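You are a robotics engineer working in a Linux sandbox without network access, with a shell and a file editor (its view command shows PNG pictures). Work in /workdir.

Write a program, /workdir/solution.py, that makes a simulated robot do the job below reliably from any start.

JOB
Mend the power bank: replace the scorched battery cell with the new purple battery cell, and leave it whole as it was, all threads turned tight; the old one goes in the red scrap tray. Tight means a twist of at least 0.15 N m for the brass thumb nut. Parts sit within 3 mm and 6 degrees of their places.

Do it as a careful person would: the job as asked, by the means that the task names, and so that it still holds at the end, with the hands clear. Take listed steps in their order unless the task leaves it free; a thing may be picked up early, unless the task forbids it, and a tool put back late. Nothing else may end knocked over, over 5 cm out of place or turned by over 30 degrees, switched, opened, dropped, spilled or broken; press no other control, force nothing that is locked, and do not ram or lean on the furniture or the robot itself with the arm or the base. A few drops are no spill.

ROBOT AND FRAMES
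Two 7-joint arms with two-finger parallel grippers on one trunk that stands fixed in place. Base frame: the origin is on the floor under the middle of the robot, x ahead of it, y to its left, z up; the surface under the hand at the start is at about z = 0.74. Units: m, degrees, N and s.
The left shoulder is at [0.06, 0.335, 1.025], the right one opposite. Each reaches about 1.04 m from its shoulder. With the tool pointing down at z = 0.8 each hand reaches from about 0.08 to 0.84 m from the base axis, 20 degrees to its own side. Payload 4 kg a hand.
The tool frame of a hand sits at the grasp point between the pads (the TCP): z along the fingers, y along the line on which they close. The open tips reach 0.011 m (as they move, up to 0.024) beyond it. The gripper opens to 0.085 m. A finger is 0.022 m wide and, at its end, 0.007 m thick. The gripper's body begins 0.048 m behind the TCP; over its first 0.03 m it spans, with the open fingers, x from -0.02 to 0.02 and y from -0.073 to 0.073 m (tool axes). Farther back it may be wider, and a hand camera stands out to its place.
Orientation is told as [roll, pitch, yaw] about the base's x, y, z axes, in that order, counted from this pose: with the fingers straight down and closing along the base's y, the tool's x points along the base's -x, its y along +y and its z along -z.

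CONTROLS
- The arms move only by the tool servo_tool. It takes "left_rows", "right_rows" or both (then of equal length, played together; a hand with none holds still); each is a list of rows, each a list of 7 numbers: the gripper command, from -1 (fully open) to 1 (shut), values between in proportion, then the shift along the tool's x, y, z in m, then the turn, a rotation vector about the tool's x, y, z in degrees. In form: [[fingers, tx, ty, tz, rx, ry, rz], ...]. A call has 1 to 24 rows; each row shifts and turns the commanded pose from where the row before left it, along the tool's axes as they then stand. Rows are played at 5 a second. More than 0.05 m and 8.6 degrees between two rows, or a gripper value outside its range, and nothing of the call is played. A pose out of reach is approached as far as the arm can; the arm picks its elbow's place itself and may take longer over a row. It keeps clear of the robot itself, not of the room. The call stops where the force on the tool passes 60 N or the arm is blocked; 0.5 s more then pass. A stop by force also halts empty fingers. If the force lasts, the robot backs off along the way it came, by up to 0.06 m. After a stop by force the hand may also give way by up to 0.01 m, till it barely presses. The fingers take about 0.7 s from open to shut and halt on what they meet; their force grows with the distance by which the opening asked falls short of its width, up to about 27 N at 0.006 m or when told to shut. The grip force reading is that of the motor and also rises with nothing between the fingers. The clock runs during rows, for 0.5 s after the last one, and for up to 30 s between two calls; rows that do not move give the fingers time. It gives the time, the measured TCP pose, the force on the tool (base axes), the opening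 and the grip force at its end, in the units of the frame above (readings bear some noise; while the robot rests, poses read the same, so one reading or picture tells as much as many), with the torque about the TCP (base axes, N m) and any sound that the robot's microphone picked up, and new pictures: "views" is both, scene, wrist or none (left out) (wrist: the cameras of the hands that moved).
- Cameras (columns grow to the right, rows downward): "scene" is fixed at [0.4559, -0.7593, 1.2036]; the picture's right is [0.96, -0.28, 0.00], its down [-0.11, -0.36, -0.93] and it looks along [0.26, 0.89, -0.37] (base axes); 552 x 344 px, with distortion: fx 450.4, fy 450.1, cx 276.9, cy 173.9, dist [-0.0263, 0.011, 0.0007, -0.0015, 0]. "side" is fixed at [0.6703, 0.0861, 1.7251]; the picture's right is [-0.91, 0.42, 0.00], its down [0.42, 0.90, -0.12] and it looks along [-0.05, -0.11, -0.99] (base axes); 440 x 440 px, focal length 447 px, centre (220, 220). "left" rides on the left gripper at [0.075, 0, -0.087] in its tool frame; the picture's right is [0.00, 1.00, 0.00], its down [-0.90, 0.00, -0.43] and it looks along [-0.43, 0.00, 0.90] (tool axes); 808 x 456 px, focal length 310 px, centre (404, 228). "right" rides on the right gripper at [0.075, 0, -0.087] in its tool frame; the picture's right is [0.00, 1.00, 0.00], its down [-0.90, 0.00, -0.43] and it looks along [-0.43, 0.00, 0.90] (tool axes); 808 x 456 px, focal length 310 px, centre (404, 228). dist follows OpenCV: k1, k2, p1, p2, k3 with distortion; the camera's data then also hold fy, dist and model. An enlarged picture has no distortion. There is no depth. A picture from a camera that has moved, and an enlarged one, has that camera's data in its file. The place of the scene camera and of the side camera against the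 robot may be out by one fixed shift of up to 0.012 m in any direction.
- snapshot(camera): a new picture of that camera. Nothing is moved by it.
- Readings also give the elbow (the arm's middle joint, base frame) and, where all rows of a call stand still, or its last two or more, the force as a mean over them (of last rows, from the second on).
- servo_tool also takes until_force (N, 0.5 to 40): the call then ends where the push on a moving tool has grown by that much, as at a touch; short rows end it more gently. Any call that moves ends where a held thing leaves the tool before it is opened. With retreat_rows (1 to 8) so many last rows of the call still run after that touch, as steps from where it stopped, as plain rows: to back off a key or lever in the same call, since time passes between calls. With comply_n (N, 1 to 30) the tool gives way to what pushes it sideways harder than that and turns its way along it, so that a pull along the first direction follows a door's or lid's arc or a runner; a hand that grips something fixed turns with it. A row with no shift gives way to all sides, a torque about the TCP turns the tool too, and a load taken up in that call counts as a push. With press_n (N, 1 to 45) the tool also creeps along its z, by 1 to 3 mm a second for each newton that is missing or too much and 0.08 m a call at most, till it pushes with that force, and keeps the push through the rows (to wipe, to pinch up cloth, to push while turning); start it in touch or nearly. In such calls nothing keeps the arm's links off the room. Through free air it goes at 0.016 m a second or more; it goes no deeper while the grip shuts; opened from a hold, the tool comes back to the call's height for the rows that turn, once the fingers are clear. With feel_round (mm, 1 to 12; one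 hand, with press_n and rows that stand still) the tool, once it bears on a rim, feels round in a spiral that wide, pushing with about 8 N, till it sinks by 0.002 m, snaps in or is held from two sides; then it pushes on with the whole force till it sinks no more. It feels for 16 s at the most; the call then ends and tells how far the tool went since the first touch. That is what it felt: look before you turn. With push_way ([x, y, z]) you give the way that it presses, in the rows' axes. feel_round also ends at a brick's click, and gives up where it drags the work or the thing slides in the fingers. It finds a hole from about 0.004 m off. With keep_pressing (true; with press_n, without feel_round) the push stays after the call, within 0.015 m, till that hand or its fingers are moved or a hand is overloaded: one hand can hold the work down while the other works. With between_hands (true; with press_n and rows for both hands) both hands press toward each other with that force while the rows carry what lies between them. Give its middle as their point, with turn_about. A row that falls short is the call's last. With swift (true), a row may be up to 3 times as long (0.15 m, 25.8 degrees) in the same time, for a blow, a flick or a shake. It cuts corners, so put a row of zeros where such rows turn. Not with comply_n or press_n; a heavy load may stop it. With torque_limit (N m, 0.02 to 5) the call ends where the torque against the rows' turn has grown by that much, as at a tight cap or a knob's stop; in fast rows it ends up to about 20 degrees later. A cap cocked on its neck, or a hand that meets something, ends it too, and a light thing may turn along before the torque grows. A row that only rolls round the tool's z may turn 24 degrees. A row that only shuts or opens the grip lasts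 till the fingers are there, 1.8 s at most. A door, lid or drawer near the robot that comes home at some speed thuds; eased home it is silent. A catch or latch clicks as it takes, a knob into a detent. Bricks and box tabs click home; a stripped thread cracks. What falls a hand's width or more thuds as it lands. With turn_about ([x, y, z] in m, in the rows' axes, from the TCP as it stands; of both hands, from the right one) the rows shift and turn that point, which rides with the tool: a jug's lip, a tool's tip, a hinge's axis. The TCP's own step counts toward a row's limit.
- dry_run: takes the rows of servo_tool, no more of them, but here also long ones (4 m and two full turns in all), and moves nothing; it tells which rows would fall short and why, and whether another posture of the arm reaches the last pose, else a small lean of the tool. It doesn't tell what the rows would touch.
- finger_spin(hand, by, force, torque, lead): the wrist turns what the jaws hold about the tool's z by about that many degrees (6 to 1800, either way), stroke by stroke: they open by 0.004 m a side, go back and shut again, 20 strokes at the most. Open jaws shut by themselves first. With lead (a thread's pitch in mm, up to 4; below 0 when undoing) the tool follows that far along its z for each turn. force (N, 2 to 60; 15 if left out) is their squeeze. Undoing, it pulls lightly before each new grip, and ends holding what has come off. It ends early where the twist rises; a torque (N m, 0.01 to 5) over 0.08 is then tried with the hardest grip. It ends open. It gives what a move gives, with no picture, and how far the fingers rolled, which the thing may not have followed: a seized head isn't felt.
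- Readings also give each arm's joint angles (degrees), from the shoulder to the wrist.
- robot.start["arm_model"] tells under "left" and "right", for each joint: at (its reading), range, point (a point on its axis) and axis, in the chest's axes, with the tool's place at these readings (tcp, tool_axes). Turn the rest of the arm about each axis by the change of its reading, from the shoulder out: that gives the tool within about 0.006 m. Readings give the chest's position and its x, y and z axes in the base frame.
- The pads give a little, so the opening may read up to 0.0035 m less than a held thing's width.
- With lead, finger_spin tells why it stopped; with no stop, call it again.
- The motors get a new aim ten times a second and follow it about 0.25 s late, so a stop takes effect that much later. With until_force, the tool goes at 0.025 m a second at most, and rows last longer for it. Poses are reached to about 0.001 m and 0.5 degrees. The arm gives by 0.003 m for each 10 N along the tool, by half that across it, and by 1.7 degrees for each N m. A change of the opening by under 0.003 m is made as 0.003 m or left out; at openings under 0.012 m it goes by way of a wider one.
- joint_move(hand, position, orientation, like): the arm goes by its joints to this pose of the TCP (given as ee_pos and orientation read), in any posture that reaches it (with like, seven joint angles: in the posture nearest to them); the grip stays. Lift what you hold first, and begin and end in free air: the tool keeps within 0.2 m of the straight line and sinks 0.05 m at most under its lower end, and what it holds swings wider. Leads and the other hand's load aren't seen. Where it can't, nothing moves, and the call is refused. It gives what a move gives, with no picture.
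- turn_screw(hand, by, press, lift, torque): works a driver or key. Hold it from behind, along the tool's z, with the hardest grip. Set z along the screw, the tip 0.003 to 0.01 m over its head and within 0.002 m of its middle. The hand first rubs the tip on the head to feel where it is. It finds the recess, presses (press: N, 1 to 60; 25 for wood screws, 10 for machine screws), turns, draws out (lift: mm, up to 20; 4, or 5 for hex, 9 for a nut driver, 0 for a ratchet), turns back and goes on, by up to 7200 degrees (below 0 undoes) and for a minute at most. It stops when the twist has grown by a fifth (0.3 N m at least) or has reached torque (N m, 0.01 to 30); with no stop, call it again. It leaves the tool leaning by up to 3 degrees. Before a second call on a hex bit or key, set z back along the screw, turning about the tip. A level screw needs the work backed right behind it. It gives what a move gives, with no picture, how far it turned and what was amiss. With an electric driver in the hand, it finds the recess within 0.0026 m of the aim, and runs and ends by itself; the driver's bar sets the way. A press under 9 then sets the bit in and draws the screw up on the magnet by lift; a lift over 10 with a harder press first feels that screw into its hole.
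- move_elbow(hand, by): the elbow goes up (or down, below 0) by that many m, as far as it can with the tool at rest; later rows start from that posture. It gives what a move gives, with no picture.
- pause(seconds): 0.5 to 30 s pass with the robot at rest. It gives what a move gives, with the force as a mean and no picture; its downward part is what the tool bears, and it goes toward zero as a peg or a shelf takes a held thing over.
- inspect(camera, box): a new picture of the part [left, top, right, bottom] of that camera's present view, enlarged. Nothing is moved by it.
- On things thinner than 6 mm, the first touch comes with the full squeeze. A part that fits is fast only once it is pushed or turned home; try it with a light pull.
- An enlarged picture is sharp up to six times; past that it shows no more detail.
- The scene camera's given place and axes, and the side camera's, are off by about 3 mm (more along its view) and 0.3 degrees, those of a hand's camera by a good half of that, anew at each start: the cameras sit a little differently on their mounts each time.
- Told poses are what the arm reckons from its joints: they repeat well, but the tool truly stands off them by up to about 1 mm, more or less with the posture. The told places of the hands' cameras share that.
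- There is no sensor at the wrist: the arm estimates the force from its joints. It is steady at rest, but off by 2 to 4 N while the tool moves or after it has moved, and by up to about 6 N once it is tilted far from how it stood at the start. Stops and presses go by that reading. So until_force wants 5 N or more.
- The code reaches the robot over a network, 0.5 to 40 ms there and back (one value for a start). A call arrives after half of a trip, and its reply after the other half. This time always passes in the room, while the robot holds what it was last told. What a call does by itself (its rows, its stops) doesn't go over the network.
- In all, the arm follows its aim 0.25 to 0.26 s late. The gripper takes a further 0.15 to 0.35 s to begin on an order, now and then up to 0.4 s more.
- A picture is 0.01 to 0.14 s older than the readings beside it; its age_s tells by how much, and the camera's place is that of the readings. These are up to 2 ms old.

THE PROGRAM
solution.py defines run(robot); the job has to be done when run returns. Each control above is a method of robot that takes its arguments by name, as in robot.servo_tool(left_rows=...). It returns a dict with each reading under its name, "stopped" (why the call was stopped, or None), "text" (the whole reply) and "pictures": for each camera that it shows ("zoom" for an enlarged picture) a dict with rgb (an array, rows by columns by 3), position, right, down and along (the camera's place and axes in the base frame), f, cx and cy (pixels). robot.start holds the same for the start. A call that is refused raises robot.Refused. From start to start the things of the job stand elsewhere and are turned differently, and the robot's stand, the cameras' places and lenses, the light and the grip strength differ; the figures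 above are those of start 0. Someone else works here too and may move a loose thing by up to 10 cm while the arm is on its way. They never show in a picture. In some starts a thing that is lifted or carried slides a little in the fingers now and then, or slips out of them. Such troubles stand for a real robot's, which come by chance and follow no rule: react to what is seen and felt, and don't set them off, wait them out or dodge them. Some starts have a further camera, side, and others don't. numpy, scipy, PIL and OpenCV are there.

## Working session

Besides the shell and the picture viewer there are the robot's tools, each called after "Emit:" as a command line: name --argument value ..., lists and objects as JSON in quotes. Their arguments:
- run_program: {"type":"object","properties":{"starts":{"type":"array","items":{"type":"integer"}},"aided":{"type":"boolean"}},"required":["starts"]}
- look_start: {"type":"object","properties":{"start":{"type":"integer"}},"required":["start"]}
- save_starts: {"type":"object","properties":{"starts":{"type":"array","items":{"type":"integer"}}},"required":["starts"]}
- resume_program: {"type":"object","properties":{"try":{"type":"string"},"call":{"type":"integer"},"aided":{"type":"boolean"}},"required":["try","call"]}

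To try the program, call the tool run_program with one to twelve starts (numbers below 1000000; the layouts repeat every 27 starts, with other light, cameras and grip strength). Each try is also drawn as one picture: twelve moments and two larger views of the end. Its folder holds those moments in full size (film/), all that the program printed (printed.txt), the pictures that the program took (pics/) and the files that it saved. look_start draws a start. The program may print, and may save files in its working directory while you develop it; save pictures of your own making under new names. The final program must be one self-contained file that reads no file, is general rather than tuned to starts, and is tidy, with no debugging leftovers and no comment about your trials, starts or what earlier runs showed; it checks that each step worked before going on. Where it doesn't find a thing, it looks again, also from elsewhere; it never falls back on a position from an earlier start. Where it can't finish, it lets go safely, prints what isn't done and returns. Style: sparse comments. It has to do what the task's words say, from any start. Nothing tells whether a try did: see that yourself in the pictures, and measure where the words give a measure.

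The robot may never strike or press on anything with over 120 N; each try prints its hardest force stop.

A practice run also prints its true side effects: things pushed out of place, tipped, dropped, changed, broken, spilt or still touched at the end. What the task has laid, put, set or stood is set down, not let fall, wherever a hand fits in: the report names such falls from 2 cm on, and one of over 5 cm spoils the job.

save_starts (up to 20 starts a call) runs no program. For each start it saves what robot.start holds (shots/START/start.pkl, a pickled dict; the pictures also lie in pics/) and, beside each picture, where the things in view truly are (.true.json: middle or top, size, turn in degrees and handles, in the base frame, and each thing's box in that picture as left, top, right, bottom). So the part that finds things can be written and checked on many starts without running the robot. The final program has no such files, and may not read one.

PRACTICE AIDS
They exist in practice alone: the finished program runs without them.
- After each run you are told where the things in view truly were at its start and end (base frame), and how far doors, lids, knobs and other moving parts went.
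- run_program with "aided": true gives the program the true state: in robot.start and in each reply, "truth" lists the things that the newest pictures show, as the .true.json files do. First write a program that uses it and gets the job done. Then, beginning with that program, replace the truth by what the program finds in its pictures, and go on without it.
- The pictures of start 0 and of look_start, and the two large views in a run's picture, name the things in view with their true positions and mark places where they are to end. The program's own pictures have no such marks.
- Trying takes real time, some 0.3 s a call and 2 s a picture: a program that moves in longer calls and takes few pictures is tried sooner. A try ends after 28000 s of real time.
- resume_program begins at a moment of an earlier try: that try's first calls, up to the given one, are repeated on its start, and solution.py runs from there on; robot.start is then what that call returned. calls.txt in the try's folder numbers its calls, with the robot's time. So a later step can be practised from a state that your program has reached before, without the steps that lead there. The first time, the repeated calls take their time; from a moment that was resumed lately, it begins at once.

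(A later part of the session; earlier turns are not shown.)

```bash
cd /workdir; cat > lg.sh <<'E'
#!/bin/bash
# lg.sh run from-pattern n
awk -v p="$2" 'f||$0~p{f=1;print}' /workdir/runs/$1/log.txt | head -n $3 | sed -E 's/ +/ /g; s/\[ /[/g; s/ \]/]/g; s/stopped in row ([0-9]+) \((left|right) hand\):/r\1/; s/ play [0-9]+//; s/ [0-9.]+s$//; s/servo_ //' | cut -c1-${4:-200}
E
chmod +x lg.sh; ./lg.sh 014_start18 ">> unscrew" 95
```

```text
[34 112.6] >> unscrew nut
[34 112.6] >> plan_places
[34 112.6] spots {'cover': array([476.57, -28.3 , -0.21]), 'retainer': array([489.52, 227.65, -0.21]), 'board': array([616.9 , 59.18, -0.21]), 'nut': array([553.61, 251.41, -0.21])}
[34 112.6] >> close_on cover
[34 112.6] >> choose_grip cover
[34 112.6] grip 7.5 left [0. 85.86 37.69 180. 5. 90.] 51
[35 116.2] L 1 [440.3 400.1 980.4] [-0.1, -0.1, 180.0] F [-2.4, 0.2, 1.4] gap 51.1 q7 9.4 
[36 119.3] R 9 [441.3 -399.8 980.2] [-0.1, 0.1, -179.8] F [0.1, 1.4, -0.3] gap 85.2 q7 8.6 
[37 122.7] L 14 [554.1 150.6 834.7] [-0.2, -4.6, -90.0] F [-3.6, 0.6, 1.2] gap 51.1 q7 -96.5 
[38 122.7] fit#36 cover pic [15] score 1.00 [553.7 58.28 748.59 -0.11 0.24 -0.3] moved [1.1 -1.33 0.58 0.05 0.02 -0.09] ERR [-1.2 -1.7 0.1] yaw -0.3 tilt 0
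[39 124.0] L 3 [555.5 147.6 810.] [-0.2, -4.7, -90.0] F [-2.9, 0.1, 1.9] gap 51.1 q7 -96.0 
[40 124.9] L 2 [554.6 146. 811.9] [-0.3, -5.1, -90.5] F [-1.5, 1.3, 0.2] gap 51.1 q7 -95.3 
[41 125.8] L 2 [554.1 147.5 810.7] [-0.3, -5.2, -90.5] F [-2.5, 0.0, -0.2] gap 51.1 q7 -95.1 
[42 126.7] L 2 [554.6 146. 810.6] [0.2, -5.3, -90.1] F [-3.3, 1.4, 0.6] gap 51.1 q7 -95.5 
[43 128.8] L 8 {'until_force': 6} [554.5 144.2 786.1] [0.1, -5.3, -90.0] F [-0.6, 0.7, 1.3] gap 51.1 q7 -94.9 
[44 130.6] L 1 [554.5 144.1 786.3] [0.1, -5.3, -90.0] F [-0.9, 3.2, 1.6] gap 40.1 q7 -94.9 
[44 130.6] >> close_on nut
[44 130.6] >> choose_grip nut
[44 130.6] grip 7.4 right [0. -0. 26.61 180. 0. -0.] 35
[45 132.1] R 1 [441.3 -399.6 980.2] [-0.1, 0.1, -179.8] F [0.6, 1.6, 0.3] gap 35.5 q7 8.6 
[46 135.6] R 11 [553.9 -63.3 859.8] [0.1, -0.5, 179.5] F [-0.2, -1.0, 0.9] gap 35.5 q7 -34.4 
[47 135.6] fit#37 nut pic [16] score 0.91 [554.79 -61.95 784.66 -0.11 0.28 -0.09] moved [1.57 0.71 0.85 -0.01 0.04 0.21] ERR [-0.2 0.1 1.2] yaw -0.1 tilt 0
[48 137.0] R 3 [555. -62.6 835.6] [0.2, -0.5, 179.6] F [-0.4, 1.6, 1.5] gap 35.5 q7 -34.6 
[49 137.9] R 2 [555.3 -61.6 836.8] [0.2, -0.5, 179.6] F [-0.1, 1.0, 0.9] gap 35.5 q7 -34.6 
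[50 138.9] R 2 [555.2 -61.6 835.7] [0.3, 0.0, -179.9] F [-0.4, 0.9, 0.8] gap 35.5 q7 -34.6 
[51 139.8] R 2 [554.8 -62.3 836.5] [-0.3, -0.3, 179.6] F [-0.3, 0.8, 0.3] gap 35.5 q7 -34.4 
[52 142.1] R 9 {'until_force': 6} [554.2 -62.1 811.4] [-0.3, -0.3, 179.6] F [0.3, -0.8, 0.7] gap 35.5 q7 -34.6 
[53 143.4] R 1 [554.2 -61.9 811.5] [-0.3, -0.3, 179.5] F [0.5, -0.1, 0.9] gap 24.7 q7 -34.7 
[54 146.4] R 11 [554.6 -61.9 811.9] [-0.1, 0.4, -10.0] F [0.8, 1.4, 0.3] gap 24.7 q7 104.1 
[55 147.6] R 1 [554.6 -62.1 812.] [0.4, 0.3, -10.1] F [0.4, 0.5, 1.0] gap 34.8 q7 104.0 
[56 152.5] R 19 [554.1 -61.2 811.5] [0.3, -0.3, 49.6] F [0.5, 0.8, -0.3] gap 34.8 q7 -119.7 
[57 153.6] R 1 [554.4 -61.4 811.3] [0.3, -0.2, 49.6] F [0.4, 1.8, -0.3] gap 24.5 q7 -119.8 
[58 158.3] R 19 [554.9 -61.9 811.9] [0.0, 0.3, -10.2] F [0.1, 0.2, 0.8] gap 24.0 q7 105.9 
[59 159.4] R 1 [555. -61.9 812.] [0.0, 0.3, -10.2] F [1.1, 0.2, 0.7] gap 34.8 q7 105.9 
[60 164.2] R 19 [554.9 -61.4 811.5] [0.1, -0.1, 49.6] F [-0.3, 1.3, -0.2] gap 34.8 q7 -126.1 
[61 165.3] R 1 [554. -62.2 811.4] [0.2, -0.1, 49.7] F [0.0, 1.3, -0.2] gap 24.7 q7 -125.9 
[62 170.2] R 19 [554.3 -61.8 811.9] [0.0, 0.3, -9.9] F [-1.1, 2.6, 1.7] gap 24.5 q7 111.1 
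[63 171.3] R 1 [554.4 -61.9 811.9] [0.0, 0.3, -10.4] F [0.0, 0.9, 2.1] gap 35.3 q7 110.7 
[64 176.1] R 19 [554.3 -61.7 811.7] [0.1, -0.1, 49.6] F [1.4, 2.6, -0.4] gap 35.3 q7 -120.6 
[65 177.2] R 1 [554.6 -61.9 811.5] [0.1, -0.1, 49.7] F [1.1, 2.1, 0.0] gap 24.7 q7 -120.6 
[66 182.1] R 19 [554.6 -61.7 812.] [0.0, 0.2, -10.3] F [-0.1, -0.1, 2.6] gap 24.7 q7 110.8 
[67 183.2] R 1 [554.7 -61.7 810.9] [0.0, 0.3, -10.3] F [1.0, 1.2, -0.1] gap 34.8 q7 110.7 
[68 188.0] R 19 [554.3 -61.6 811.6] [0.2, 0.0, 49.4] F [0.5, 0.2, -0.3] gap 34.8 q7 -121.0 
[69 189.8] R 1 [554.5 -61.8 811.6] [0.1, 0.0, 49.9] F [1.0, -0.4, -0.2] gap 24.0 q7 -120.6 
[70 194.7] R 19 [553.9 -61.5 812.1] [0.0, 0.0, -10.1] F [-0.3, 1.4, 4.2] gap 24.0 q7 110.5 
[71 195.8] R 1 [554.2 -61.7 810.9] [0.1, 0.5, -10.1] F [0.4, 2.7, 0.8] gap 34.8 q7 111.0 
[72 200.8] R 19 [554.5 -60.5 810.9] [0.2, -0.2, 49.9] F [2.2, 1.6, 2.2] gap 34.8 q7 -120.4 
[73 201.9] R 1 [554.5 -61.5 811.8] [0.2, -0.2, 49.9] F [2.4, -0.2, 3.7] gap 24.7 q7 -120.4 
[74 206.7] R 19 [554.6 -61.6 812.] [0.0, 0.2, -10.3] F [-1.4, 0.6, 3.0] gap 24.5 q7 109.7 
[75 207.8] R 1 [554.7 -61.7 810.8] [0.0, 0.2, -10.3] F [-1.1, 1.3, 0.7] gap 35.3 q7 109.7 
[76 212.6] R 19 [554.6 -61.4 811.1] [0.1, 0.0, 49.5] F [-0.6, -0.3, 0.1] gap 35.3 q7 -124.6 
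[77 213.9] R 1 [554.7 -61.5 811.1] [0.1, 0.0, 49.6] F [-0.4, -0.5, 0.6] gap 24.7 q7 -124.6 
[78 218.7] R 19 [554.8 -61.6 811.8] [-0.1, 0.3, -18.4] F [-0.6, -2.1, 1.6] gap 24.7 q7 101.0 
[79 219.8] R 1 [553.9 -61.1 811.8] [-0.1, 0.3, -18.5] F [0.9, -0.2, 1.1] gap 35.5 q7 100.8 
[80 222.4] R 10 [553.9 -61.1 810.8] [-0.4, -0.3, -168.8] F [1.7, 0.5, -1.5] gap 35.5 q7 2.7 
[81 223.6] R 1 [554.1 -61.7 811.8] [-0.3, -0.3, -168.8] F [1.9, -0.8, -0.6] gap 24.5 q7 2.6 
[82 233.4] R finger 0 {'by': -720} [555.3 -61.1 817.2] [0.1, 0.1, 41.4] F [0.0, 1.9, -0.7] gap 24.5 q7 170.3 it has come off its thread and is still held -210.0 
[83 235.1] R 6 {'until_force': 12} [555.2 -61.6 831.4] [0.1, 0.1, 41.4] F [-1.0, 2.6, 0.2] gap 24.5 q7 168.7 
[84 236.2] L 1 [554.6 144. 786.3] [-0.1, -5.1, -90.0] F [-3.2, -0.5, -0.5] gap 50.4 q7 -95.0 
[85 237.6] L 4 [554.7 143.6 836.2] [0.0, -5.1, -90.1] F [-2.3, 1.7, 0.4] gap 50.4 q7 -96.4 
[85 237.6] >> park right
[85 237.6] >> set_down right
[86 240.9] L 14 [437.9 399.4 979.] [0.2, 0.2, -179.7] F [-3.0, 1.2, 0.6] gap 50.4 q7 9.3 
[87 246.3] R 24 [553.2 -120. 827.2] [-0.1, 0.0, -138.9] F [-0.9, 2.2, 1.2] gap 24.5 q7 21.8 
[88 248.6] R 9 [551.7 -133. 801.4] [-0.2, -0.1, 180.0] F [0.9, 0.6, 0.1] gap 24.5 q7 -10.4 
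[88 248.6] >> lower
[89 251.6] R 11 {'until_force': 6} [552.2 -132.9 768.7] [-0.2, -0.1, 180.0] F [-0.3, 0.7, -0.2] gap 24.5 q7 -9.8 r11 TOUCH 
[89 251.6] -> lower 0.19522691838202988
[90 252.8] R 1 [552.2 -132.9 768.6] [-0.2, -0.1, 180.0] F [0.0, 0.6, -0.6] gap 35.3 q7 -9.8 
[91 254.1] R 4 [551.9 -132.2 818.6] [-0.2, -0.1, 180.0] F [0.9, 0.4, 0.6] gap 35.3 q7 -11.1 
[92 254.1] fit#38 nut pic [17] score 0.42 [550.74 -132.62 742.42 0.12 0.21 -1.67] moved [-1.42 0.18 0.52 -0. 0.02 -1.46] ERR [-2.2 0.4 -2.1] yaw 25.3 tilt 0
[92 254.1] !! set_down the nut does not lie where it was put
[92 254.1] !! park the nut does not lie where it was put
[92 254.1] !! unscrew the nut does not lie where it was put
[92 254.1] >> recover
[93 255.5] R 4 [552.4 -133. 869.] [-0.1, 0.0, 180.0] F [1.3, 0.8, -0.5] gap 35.3 q7 -12.2 
[93 255.5] >> review
[94 257.9] R 9 [439.5 -399.7 980.9] [0.1, 0.0, 180.0] F [0.0, 0.7, 0.9] gap 35.3 q7 16.7 
[95 261.2] L 10 [529.8 83.4 982.6] [6.1, 10.5, -179.0] F [-2.5, 0.9, 0.0] gap 50.4 q7 -32.6 
[96 263.3] L 1 [529.5 82.6 982.8] [6.1, 10.5, -179.0] F [-2.1, 1.3, 0.6] gap 85.2 q7 -32.8 
[97 263.3] fit#39 cover pic [18] score 0.92 [552.61 59.29 747.91 -0.03 0.31 -0.3] moved [-1.09 1.01 -0.68 0.08 0.07 -0.] ERR [-2.3 -0.7 -0.6] yaw -0.3 tilt 0
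[97 263.3] fit#40 tray pic [18] score 0.91 [633.07 248.12 746.89 0.19 0.17 -0.17] moved [-2.22 -1.17 -0.37 0.24 0.12 0.] ERR [-3.9 -1.9 1.4] yaw -0.2 tilt 0
[97 263.3] fit#41 cradle pic [18] score 0.96 [621.96 -140.55 744.83 -0.15 -0.03 -0.24] moved [-2.99 -0.9 0.61 -0.08 -0.01 -0.14] ERR [-3. -0.5 0.3] yaw -0.2 tilt 0
[97 263.3] fit#42 new cell pic [18] score 0.62 [622.14 -66.36 756.35 0.51 -0.02 122.54] moved [2.53 1.78 0.35 1.28 -0.02 -0.05] ERR [-2.9 0.6 2.4] yaw -0.5 tilt 0
[97 263.3] >> find nut
[98 266.5] L 10 [438.1 399.4 978.7] [0.1, 0.2, -179.9] F [-2.2, -1.5, -0.4] gap 85.2 q7 9.6 
[99 269.4] R 8 [517.1 -151.8 982.3] [-4.6, 11.0, 179.6] F [0.3, 2.2, 0.2] gap 35.3 q7 -14.7 
[100 271.4] R 1 [517.4 -150.6 982.5] [-4.6, 11.0, 179.6] F [0.6, 1.8, 0.1] gap 85.2 q7 -14.8 
[101 271.4] fit#43 nut pic [19] score 1.00 [552.76 -132.61 745.1 0.02 0.01 2.77] moved [0.6 0.2 0.1 0.02 0.01 2.99] ERR [-0.2 0.4 0.6] yaw 29.8 tilt 0
[101 271.4] fit#44 nut pic [19] score 1.00 [552.76 -132.61 745.2 0.03 0.02 2.95] moved [0. -0.01 0.1 0.02 0.01 0.17] ERR [-0.2 0.4 0.7] yaw 29.9 tilt 0
[102 271.4] fit#45 nut pic [20] score 1.00 [553.02 -132.8 749.17 -0.67 0.2 3.23] moved [0.25 -0.2 3.97 -0.7 0.18 0.29] ERR [0. 0.3 4.7] yaw 30.2 tilt 0
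[102 271.4] >> unscrew nut
[102 271.4] >> take_off nut
[102 271.4] >> unscrew nut
[102 271.4] >> plan_places
```

```bash
cd /workdir && ls && wc -l src/*.py && cat build.sh lg.sh
```

```text
build.sh
dev.py
dev_old.py
e1.py
e2.py
fake.py
lg.sh
lib0.py
lib1.py
m1.py
m2.py
m3.py
m4.py
m5.py
m6.py
mont.py
mounts.pkl
old
pics
runs
rv.py
shots
solution.py
src
start0
stop1.py
summ.py
t1.py
  101 src/a_geom.py
  109 src/b_shape.py
  173 src/c_parts.py
  192 src/d_view.py
  185 src/e_hand.py
  100 src/f_things.py
  242 src/g_bench.py
  428 src/h_job.py
   93 src/z_debug.py
 1623 total
#!/bin/bash
# build.sh [dev [extra.py]]
cd /workdir; cat src/[a-y]_*.py > solution.py
if [ "$1" = dev ]; then cat src/z_debug.py $2 >> solution.py; fi
python -c "import ast;ast.parse(open('solution.py').read())" && wc -l solution.py
#!/bin/bash
# lg.sh run from-pattern n
awk -v p="$2" 'f||$0~p{f=1;print}' /workdir/runs/$1/log.txt | head -n $3 | sed -E 's/ +/ /g; s/\[ /[/g; s/ \]/]/g; s/stopped in row ([0-9]+) \((left|right) hand\):/r\1/; s/ play [0-9]+//; s/ [0-9.]+s$//; s/servo_ //' | cut -c1-${4:-200}
```

```bash
cd /workdir && cat src/a_geom.py src/b_shape.py src/c_parts.py
```

```text
"""Swap the scorched cell of the power bank for the new one and close the bank again.

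Every thing is found in the hand cameras by fitting its edges. Shapes are given in mm in the
thing's own frame: x across, y along (the cells' plus ends point to -y), z up.
"""
import collections
import functools
import itertools

import cv2
import numpy as np
from scipy.spatial.transform import Rotation

MM = 0.001
MAT_Z = 0.745
X, Y, Z = np.eye(3)


class Setback(Exception):
    """A step went wrong and may be tried again."""


class Failed(Exception):
    """The job cannot go on."""


# ---------------------------------------------------------------- poses

def pose(position=(0, 0, 0), axes=np.eye(3)):
    T = np.eye(4)
    T[:3, :3], T[:3, 3] = axes, position
    return T


def turn(axis, degrees):
    return pose(axes=Rotation.from_rotvec(np.radians(degrees) * np.asarray(axis, float)).as_matrix())


def shift(x=0.0, y=0.0, z=0.0):
    """A shift given in mm."""
    return pose(np.array([x, y, z], float) * MM)


def twist(v):
    return pose(v[:3], Rotation.from_rotvec(v[3:]).as_matrix())


def untwist(T):
    return np.r_[T[:3, 3], Rotation.from_matrix(T[:3, :3]).as_rotvec()]


def inv(T):
    return pose(-T[:3, :3].T @ T[:3, 3], T[:3, :3].T)


def apply(T, points):
    return np.asarray(points) @ T[:3, :3].T + T[:3, 3]


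def wrap(degrees):
    return (degrees + 180) % 360 - 180


def yaw_of(T):
    """Heading of a thing or a hand, from its y axis."""
    return np.degrees(np.arctan2(-T[0, 1], T[1, 1]))


def tilt_of(T):
    return np.degrees(np.arccos(np.clip(T[2, 2], -1, 1)))


def level(x, y, z, yaw=0.0):
    return pose((x, y, z)) @ turn(Z, yaw)


def levelled(T):
    return level(*T[:3, 3], yaw_of(T))


def raised(T, mm):
    return shift(z=mm) @ T


def at_least(T, height):
    return raised(T, max(0, height - T[2, 3]) / MM)


def distance(A, B):
    return np.linalg.norm(A[:3, 3] - B[:3, 3]) / MM


def height_over(A, B):
    return (A[2, 3] - B[2, 3]) / MM


def spread(mm, degrees):
    return np.r_[np.broadcast_to(mm, 3) * MM, np.radians(np.broadcast_to(degrees, 3))]


DOWN = turn(Y, 180)


# ---------------------------------------------------------------- shapes

class Shape:
    """Edges and colours to look for, and the solid boxes that take up room."""

    def __init__(self, spacing=2.5):
        self.spacing = spacing
        self.marks = np.zeros((0, 4, 3))  # point, tangent, normals of the two faces that meet there
        self.solids = np.zeros((0, 2, 3))
        self.rods, self.patches = [], []

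    def _add(self, points, tangents, face=(0, 0, 0), other_face=None):
        columns = np.broadcast_arrays(points * MM, tangents, face, face if other_face is None else other_face)
        self.marks = np.vstack([self.marks, np.stack(columns, 1)])

    def line(self, a, b, spacing=None, face=(0, 0, 0)):
        a, b = np.array(a, float), np.array(b, float)
        length = np.linalg.norm(b - a)
        n = max(2, int(length / (spacing or self.spacing)))
        self._add(a + np.outer((np.arange(n) + 1) / (n + 1), b - a), (b - a) / length, face)

    def rect(self, xs, ys, z, spacing=None):
        for x in xs:
            self.line((x, ys[0], z), (x, ys[1], z), spacing)
        for y in ys:
            self.line((xs[0], y, z), (xs[1], y, z), min(spacing or self.spacing, 1.5))

    def ring(self, centre, radius, n=16):
        t = np.arange(n)[:, None] * 2 * np.pi / n
        self._add(centre + radius * (np.cos(t) * X + np.sin(t) * Y), np.cos(t) * Y - np.sin(t) * X)

    def hoop(self, centre, radius, end=0):
        """A circle round a cylinder that lies along y; end tells which way its end face looks."""
        t = np.arange(28)[:, None] * np.pi / 14
        out = np.cos(t) * X + np.sin(t) * Z
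        self._add(centre + radius * out, np.cos(t) * Z - np.sin(t) * X, out, end * Y if end else out)

    def rod(self, a, b, radius, n):
        """A cylinder, whose outline depends on the eye."""
        self.rods.append((np.linspace(a, b, n) * MM, radius * MM))

    def solid(self, xs, ys, zs):
        self.solids = np.vstack([self.solids, np.sort([xs, ys, zs]).T[None] * MM])

    def box(self, xs, ys, zs, spacing=None):
        self.solid(xs, ys, zs)
        self.rect(xs, ys, zs[1], spacing)

    def patch(self, colour, xs, ys, z):
        self.patches.append((colour, np.array([(x, y, z) for x in xs for y in ys]) * MM))

    def bounds(self):
        return self.solids[:, 0].min(0), self.solids[:, 1].max(0)

    def corners(self):
        return np.array(list(itertools.product(*zip(*self.bounds()))))

    def edges(self, eye):
        ray = eye - self.marks[:, 0]
        facing = np.einsum("nfk,nk->nf", self.marks[:, 2:], ray).max(1) >= 0
        points, tangents = [self.marks[facing, 0]], [self.marks[facing, 1]]
        for axis, radius in self.rods:
            t = (axis[-1] - axis[0]) / np.linalg.norm(axis[-1] - axis[0])
            out = eye - axis[0]
            out -= (out @ t) * t
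            c = min(radius / np.linalg.norm(out), 1)
            out /= np.linalg.norm(out)
            for side in (-1, 1):
                points.append(axis + radius * (c * out + side * np.sqrt(1 - c * c) * np.cross(t, out)))
                tangents.append(np.tile(t, (len(axis), 1)))
        return np.vstack(points), np.vstack(tangents)

    def hides(self, points, eye, margin):
        ray = (eye - points)[:, None]
        ray = np.where(np.abs(ray) < 1e-9, 1e-9, ray)
        t0 = (self.solids[:, 0] - margin - points[:, None]) / ray
        t1 = (self.solids[:, 1] + margin - points[:, None]) / ray
        enter, leave = np.minimum(t0, t1).max(2), np.maximum(t0, t1).min(2)
        return ((enter < leave) & (leave > 0) & (enter < 1)).any(1)

    def skin(self, spacing=9 * MM):
        """Points along the edges of the solids."""
        points = []
        for low, high in self.solids:
            for k in range(3):
                ticks = [(a, b) for a, b in zip(low, high)]
                ticks[k] = np.linspace(low[k], high[k], 2 + int((high[k] - low[k]) / spacing))
                points += itertools.product(*ticks)
        return np.unique(np.array(points), axis=0)

    def gap_to(self, points):
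        """Signed distance of points (own frame) from the solids."""
        gaps = np.full(points.shape[:-1], 1.0)
        for low, high in self.solids:
            d = np.maximum(low - points, points - high)
            gaps = np.minimum(gaps, np.linalg.norm(np.maximum(d, 0), axis=-1) + np.minimum(d.max(-1), 0))
        return gaps


def block(xs, ys, zs):
    shape = Shape()
    shape.solid(xs, ys, zs)
    return shape


def both(half):
    return -half, half


# ---------------------------------------------------------------- the things of the job (mm)

SLOTS, PIN_Y, STUD_Y = (-71, 0, 71), 35.5, 121
CELL_Z, CELL_RADIUS, PLATE_Z = 13, 8.85, 4
MARK_X, MARK_Y = -15.2, 13.1
NUT_Z, THREAD_LENGTH, PITCH = 39, 5, 0.8


def draw_cell(shape, y=0, z=0):
    shape.rod((0, y - 28, z), (0, y + 29, z), CELL_RADIUS, 24)
    shape.hoop((0, y - 31.2, z), CELL_RADIUS, -1)
    shape.hoop((0, y - 24.1, z), CELL_RADIUS)
    shape.hoop((0, y + 31.85, z), CELL_RADIUS, 1)


def cell_shape(colour):
    shape = Shape()
    draw_cell(shape)
    shape.solid(both(8.5), both(31), both(2.5))
    shape.solid(both(2.5), both(31), both(8.5))
    shape.solid(both(6.2), both(31), both(6.2))
    shape.patch(colour, (-3, 3), (-18, -2, 3, 20, 25), 3)
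    if colour == "purple":
        shape.patch("red", (-3, 0, 3), (-28,), 4)
    return shape


def base_shape(filled):
    """The bank's base, with sound cells in the slots named."""
    shape = Shape(1.5)
    shape.box(both(20.15), both(134), (0, PLATE_Z), 4)
    for k in (-1, 1):
        shape.line((k * 20.15, -134, 0), (k * 20.15, 134, 0), 4, k * X)
        shape.box(both(16.55), (k * 105.7, k * 132.4), (0, 36.3), 2)
        shape.box(both(13.5), (k * PIN_Y - 1.9, k * PIN_Y + 1.9), (0, 22.4))
        shape.ring((0, k * PIN_Y, 34.3), 1.05, 8)
        shape.rod((0, k * STUD_Y, 38.5), (0, k * STUD_Y, 46), 2.5, 6)
        shape.solid(both(1.7), (k * STUD_Y - 1.7, k * STUD_Y + 1.7), (0, 49))
        shape.solid(both(0.7), (k * PIN_Y - 0.7, k * PIN_Y + 0.7), (0, 34.3))
        shape.patch("dark", both(9), (k * 111, k * 128), 36.3)
    for slot in SLOTS:
        for i, j in itertools.product((-1, 1), repeat=2):
            shape.box((i * 10, i * 12.1), (slot + j * 19, slot + j * 31.2), (0, 14.2), 3)
            corner = (MARK_X + i * 0.75, slot - MARK_Y + j * 0.75, PLATE_Z)
            shape.line(corner, corner + 2.45 * i * X)
            shape.line(corner, corner + 2.45 * j * Y)
        shape.rect((MARK_X - 0.75, MARK_X + 0.75), (slot + MARK_Y - 3.2, slot + MARK_Y + 3.2), PLATE_Z)
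        if slot in filled:
            draw_cell(shape, slot, CELL_Z)
            shape.solid(both(8.3), (slot - 31, slot + 31), (0, CELL_Z + 2))
            shape.solid(both(6.1), (slot - 31, slot + 31), (0, CELL_Z + 6.1))
    return shape


def cover_shape():
    shape = Shape(4)
    shape.box(both(20), both(134), (0, 35))
    shape.rect(both(12.8), (0.2, 90), 35.2)
    for k in (-1, 1):
        shape.ring((0, k * STUD_Y, 35), 3.25, 10)
    shape.patch("dark", (-11, -1, 11), (3, 87), 35)
    shape.patch("light", both(8), (-20, -55, -90), 35)
    return shape


def retainer_shape():
    shape = Shape(3)
    shape.box(both(12.05), both(102), (0, 6))
    for k in (-1, 1):
        shape.ring((0, k * PIN_Y, 6), 2.1, 16)
    shape.patch("light", both(7), (-92, -75, -55, -20, 20, 55, 75, 92), 6)
    return shape


def board_shape():
    shape = Shape(2)
    shape.box(both(15.05), both(65), (0, 1.6))
    shape.box(both(12.9), both(12.8), (0, 6.4))
    shape.box(both(10.9), (-62.2, -48.3), (0, 4.8))
    for k in (-1, 1):
        shape.ring((0, k * PIN_Y, 1.6), 2.45, 12)
    shape.patch("green", both(9), (-42, -25, 25, 40), 1.6)
    shape.patch("yellow", both(5), (-58, -53), 4.8)
    return shape


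def nut_shape():
    shape = Shape(1.6)
    corners = [12.42 * np.array([np.cos(a), np.sin(a), 0]) for a in np.arange(13) * np.pi / 6]
    for a, b in zip(corners, corners[1:]):
        shape.line(a + 13 * Z, b + 13 * Z)
        shape.line(a, b, 3, a + b)
    shape.ring((0, 0, 13), 2.74)
    shape.solid(both(11.5), both(4), (0, 13))
    shape.solid(both(4), both(11.5), (0, 13))
    shape.solid(both(8.6), both(8.6), (0, 13))
    shape.patch("yellow", both(6), both(6), 13)
    return shape


def stud_shape():
    """A stud's end as it stands out of the cover, from the cover's top."""
    shape = Shape()
    shape.rod((0, 0, 2), (0, 0, 7.5), 2.5, 10)
    shape.ring((0, 0, 10.2), 1.4, 12)
    shape.solid(both(1.7), both(1.7), (0, 10))
    return shape


def tray_shape():
    shape = Shape(3)
    for k in (-1, 1):
        shape.line((k * 39.5, -50, 25), (k * 39.5, 50, 25))
        shape.line((-30, k * 59.5, 25), (30, k * 59.5, 25), 2)
        shape.solid((k * 35, k * 39.5), both(59.5), (0, 25))
        shape.solid(both(39.5), (k * 55, k * 59.5), (0, 25))
    shape.patch("red", (-27, 0, 27), (-46, -15, 15, 46), 18)
    return shape


def cradle_shape():
    shape = Shape(2)
    shape.box(both(22), both(30), (0, 3))
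    for i, j in itertools.product((-1, 1), repeat=2):
        shape.solid((i * 8, i * 18), (j * 18, j * 27), (0, 11))
    shape.patch("pink", (-15, 0, 15), (-12, 0, 12), 3)
    return shape


def mat_shape():
    shape = Shape(6)
    shape.box(both(125), both(260), (-5, 0))
    shape.patch("blue", both(110), np.linspace(-245, 245, 9), 0)
    return shape


def tip_reach(gap):
    """How far the fingertips stand beyond the TCP at an opening."""
    return np.sqrt(57.15 ** 2 - (gap / 2 - 4.9) ** 2) - 32.8


@functools.lru_cache(None)
def finger_shape(gap):
    shape, inner, tip = Shape(), gap / 2, tip_reach(gap)
    for k in (-1, 1):
        shape.solid(both(11), (k * inner, k * (inner + 7)), (tip - 38, tip))
        shape.solid(both(8), (k * inner, k * (inner + 12)), (tip - 36, tip - 5))
        shape.solid(both(14), (k * inner, k * (inner + 22)), (tip - 50, tip - 36))
        shape.solid(both(20), (k * (inner / 2 + 5), k * (inner / 2 + 58)), (-85, tip - 47))
    shape.solid(both(20), both(40), (-85, -50))
    return shape


@functools.lru_cache(None)
def hand_points(gap):
    """Points on the fingers, the wrist and the camera, in the tool frame."""
    wrist, camera = block(both(40), both(40), (-250, -85)), block((50, 100), both(62), (-130, -74))
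    return np.vstack([finger_shape(gap).skin(12 * MM), wrist.skin(40 * MM), camera.skin(30 * MM)])


def fingertip_shape(gap):
    """The outline of the open fingertips as the hand's camera sees it."""
    shape, tip = Shape(1), tip_reach(gap) + 0.9
    for k in (-1, 1):
        y = k * gap / 2
        shape.line((-7.4, y, tip), (6.4, y, tip))
        shape.line((-11.5, y, tip - 5), (-11.5, y, tip - 33), 2)
        shape.line((10.5, y + k * 6.4, tip - 4), (10.5, y + k * 6.4, tip - 12))
        shape.line((9.5, y + k * 2, tip - 2.15), (9.5, y + k * 6, tip - 2.15), 0.5)
    shape.solid(both(20), both(40), (-85, -50))
    return shape
```

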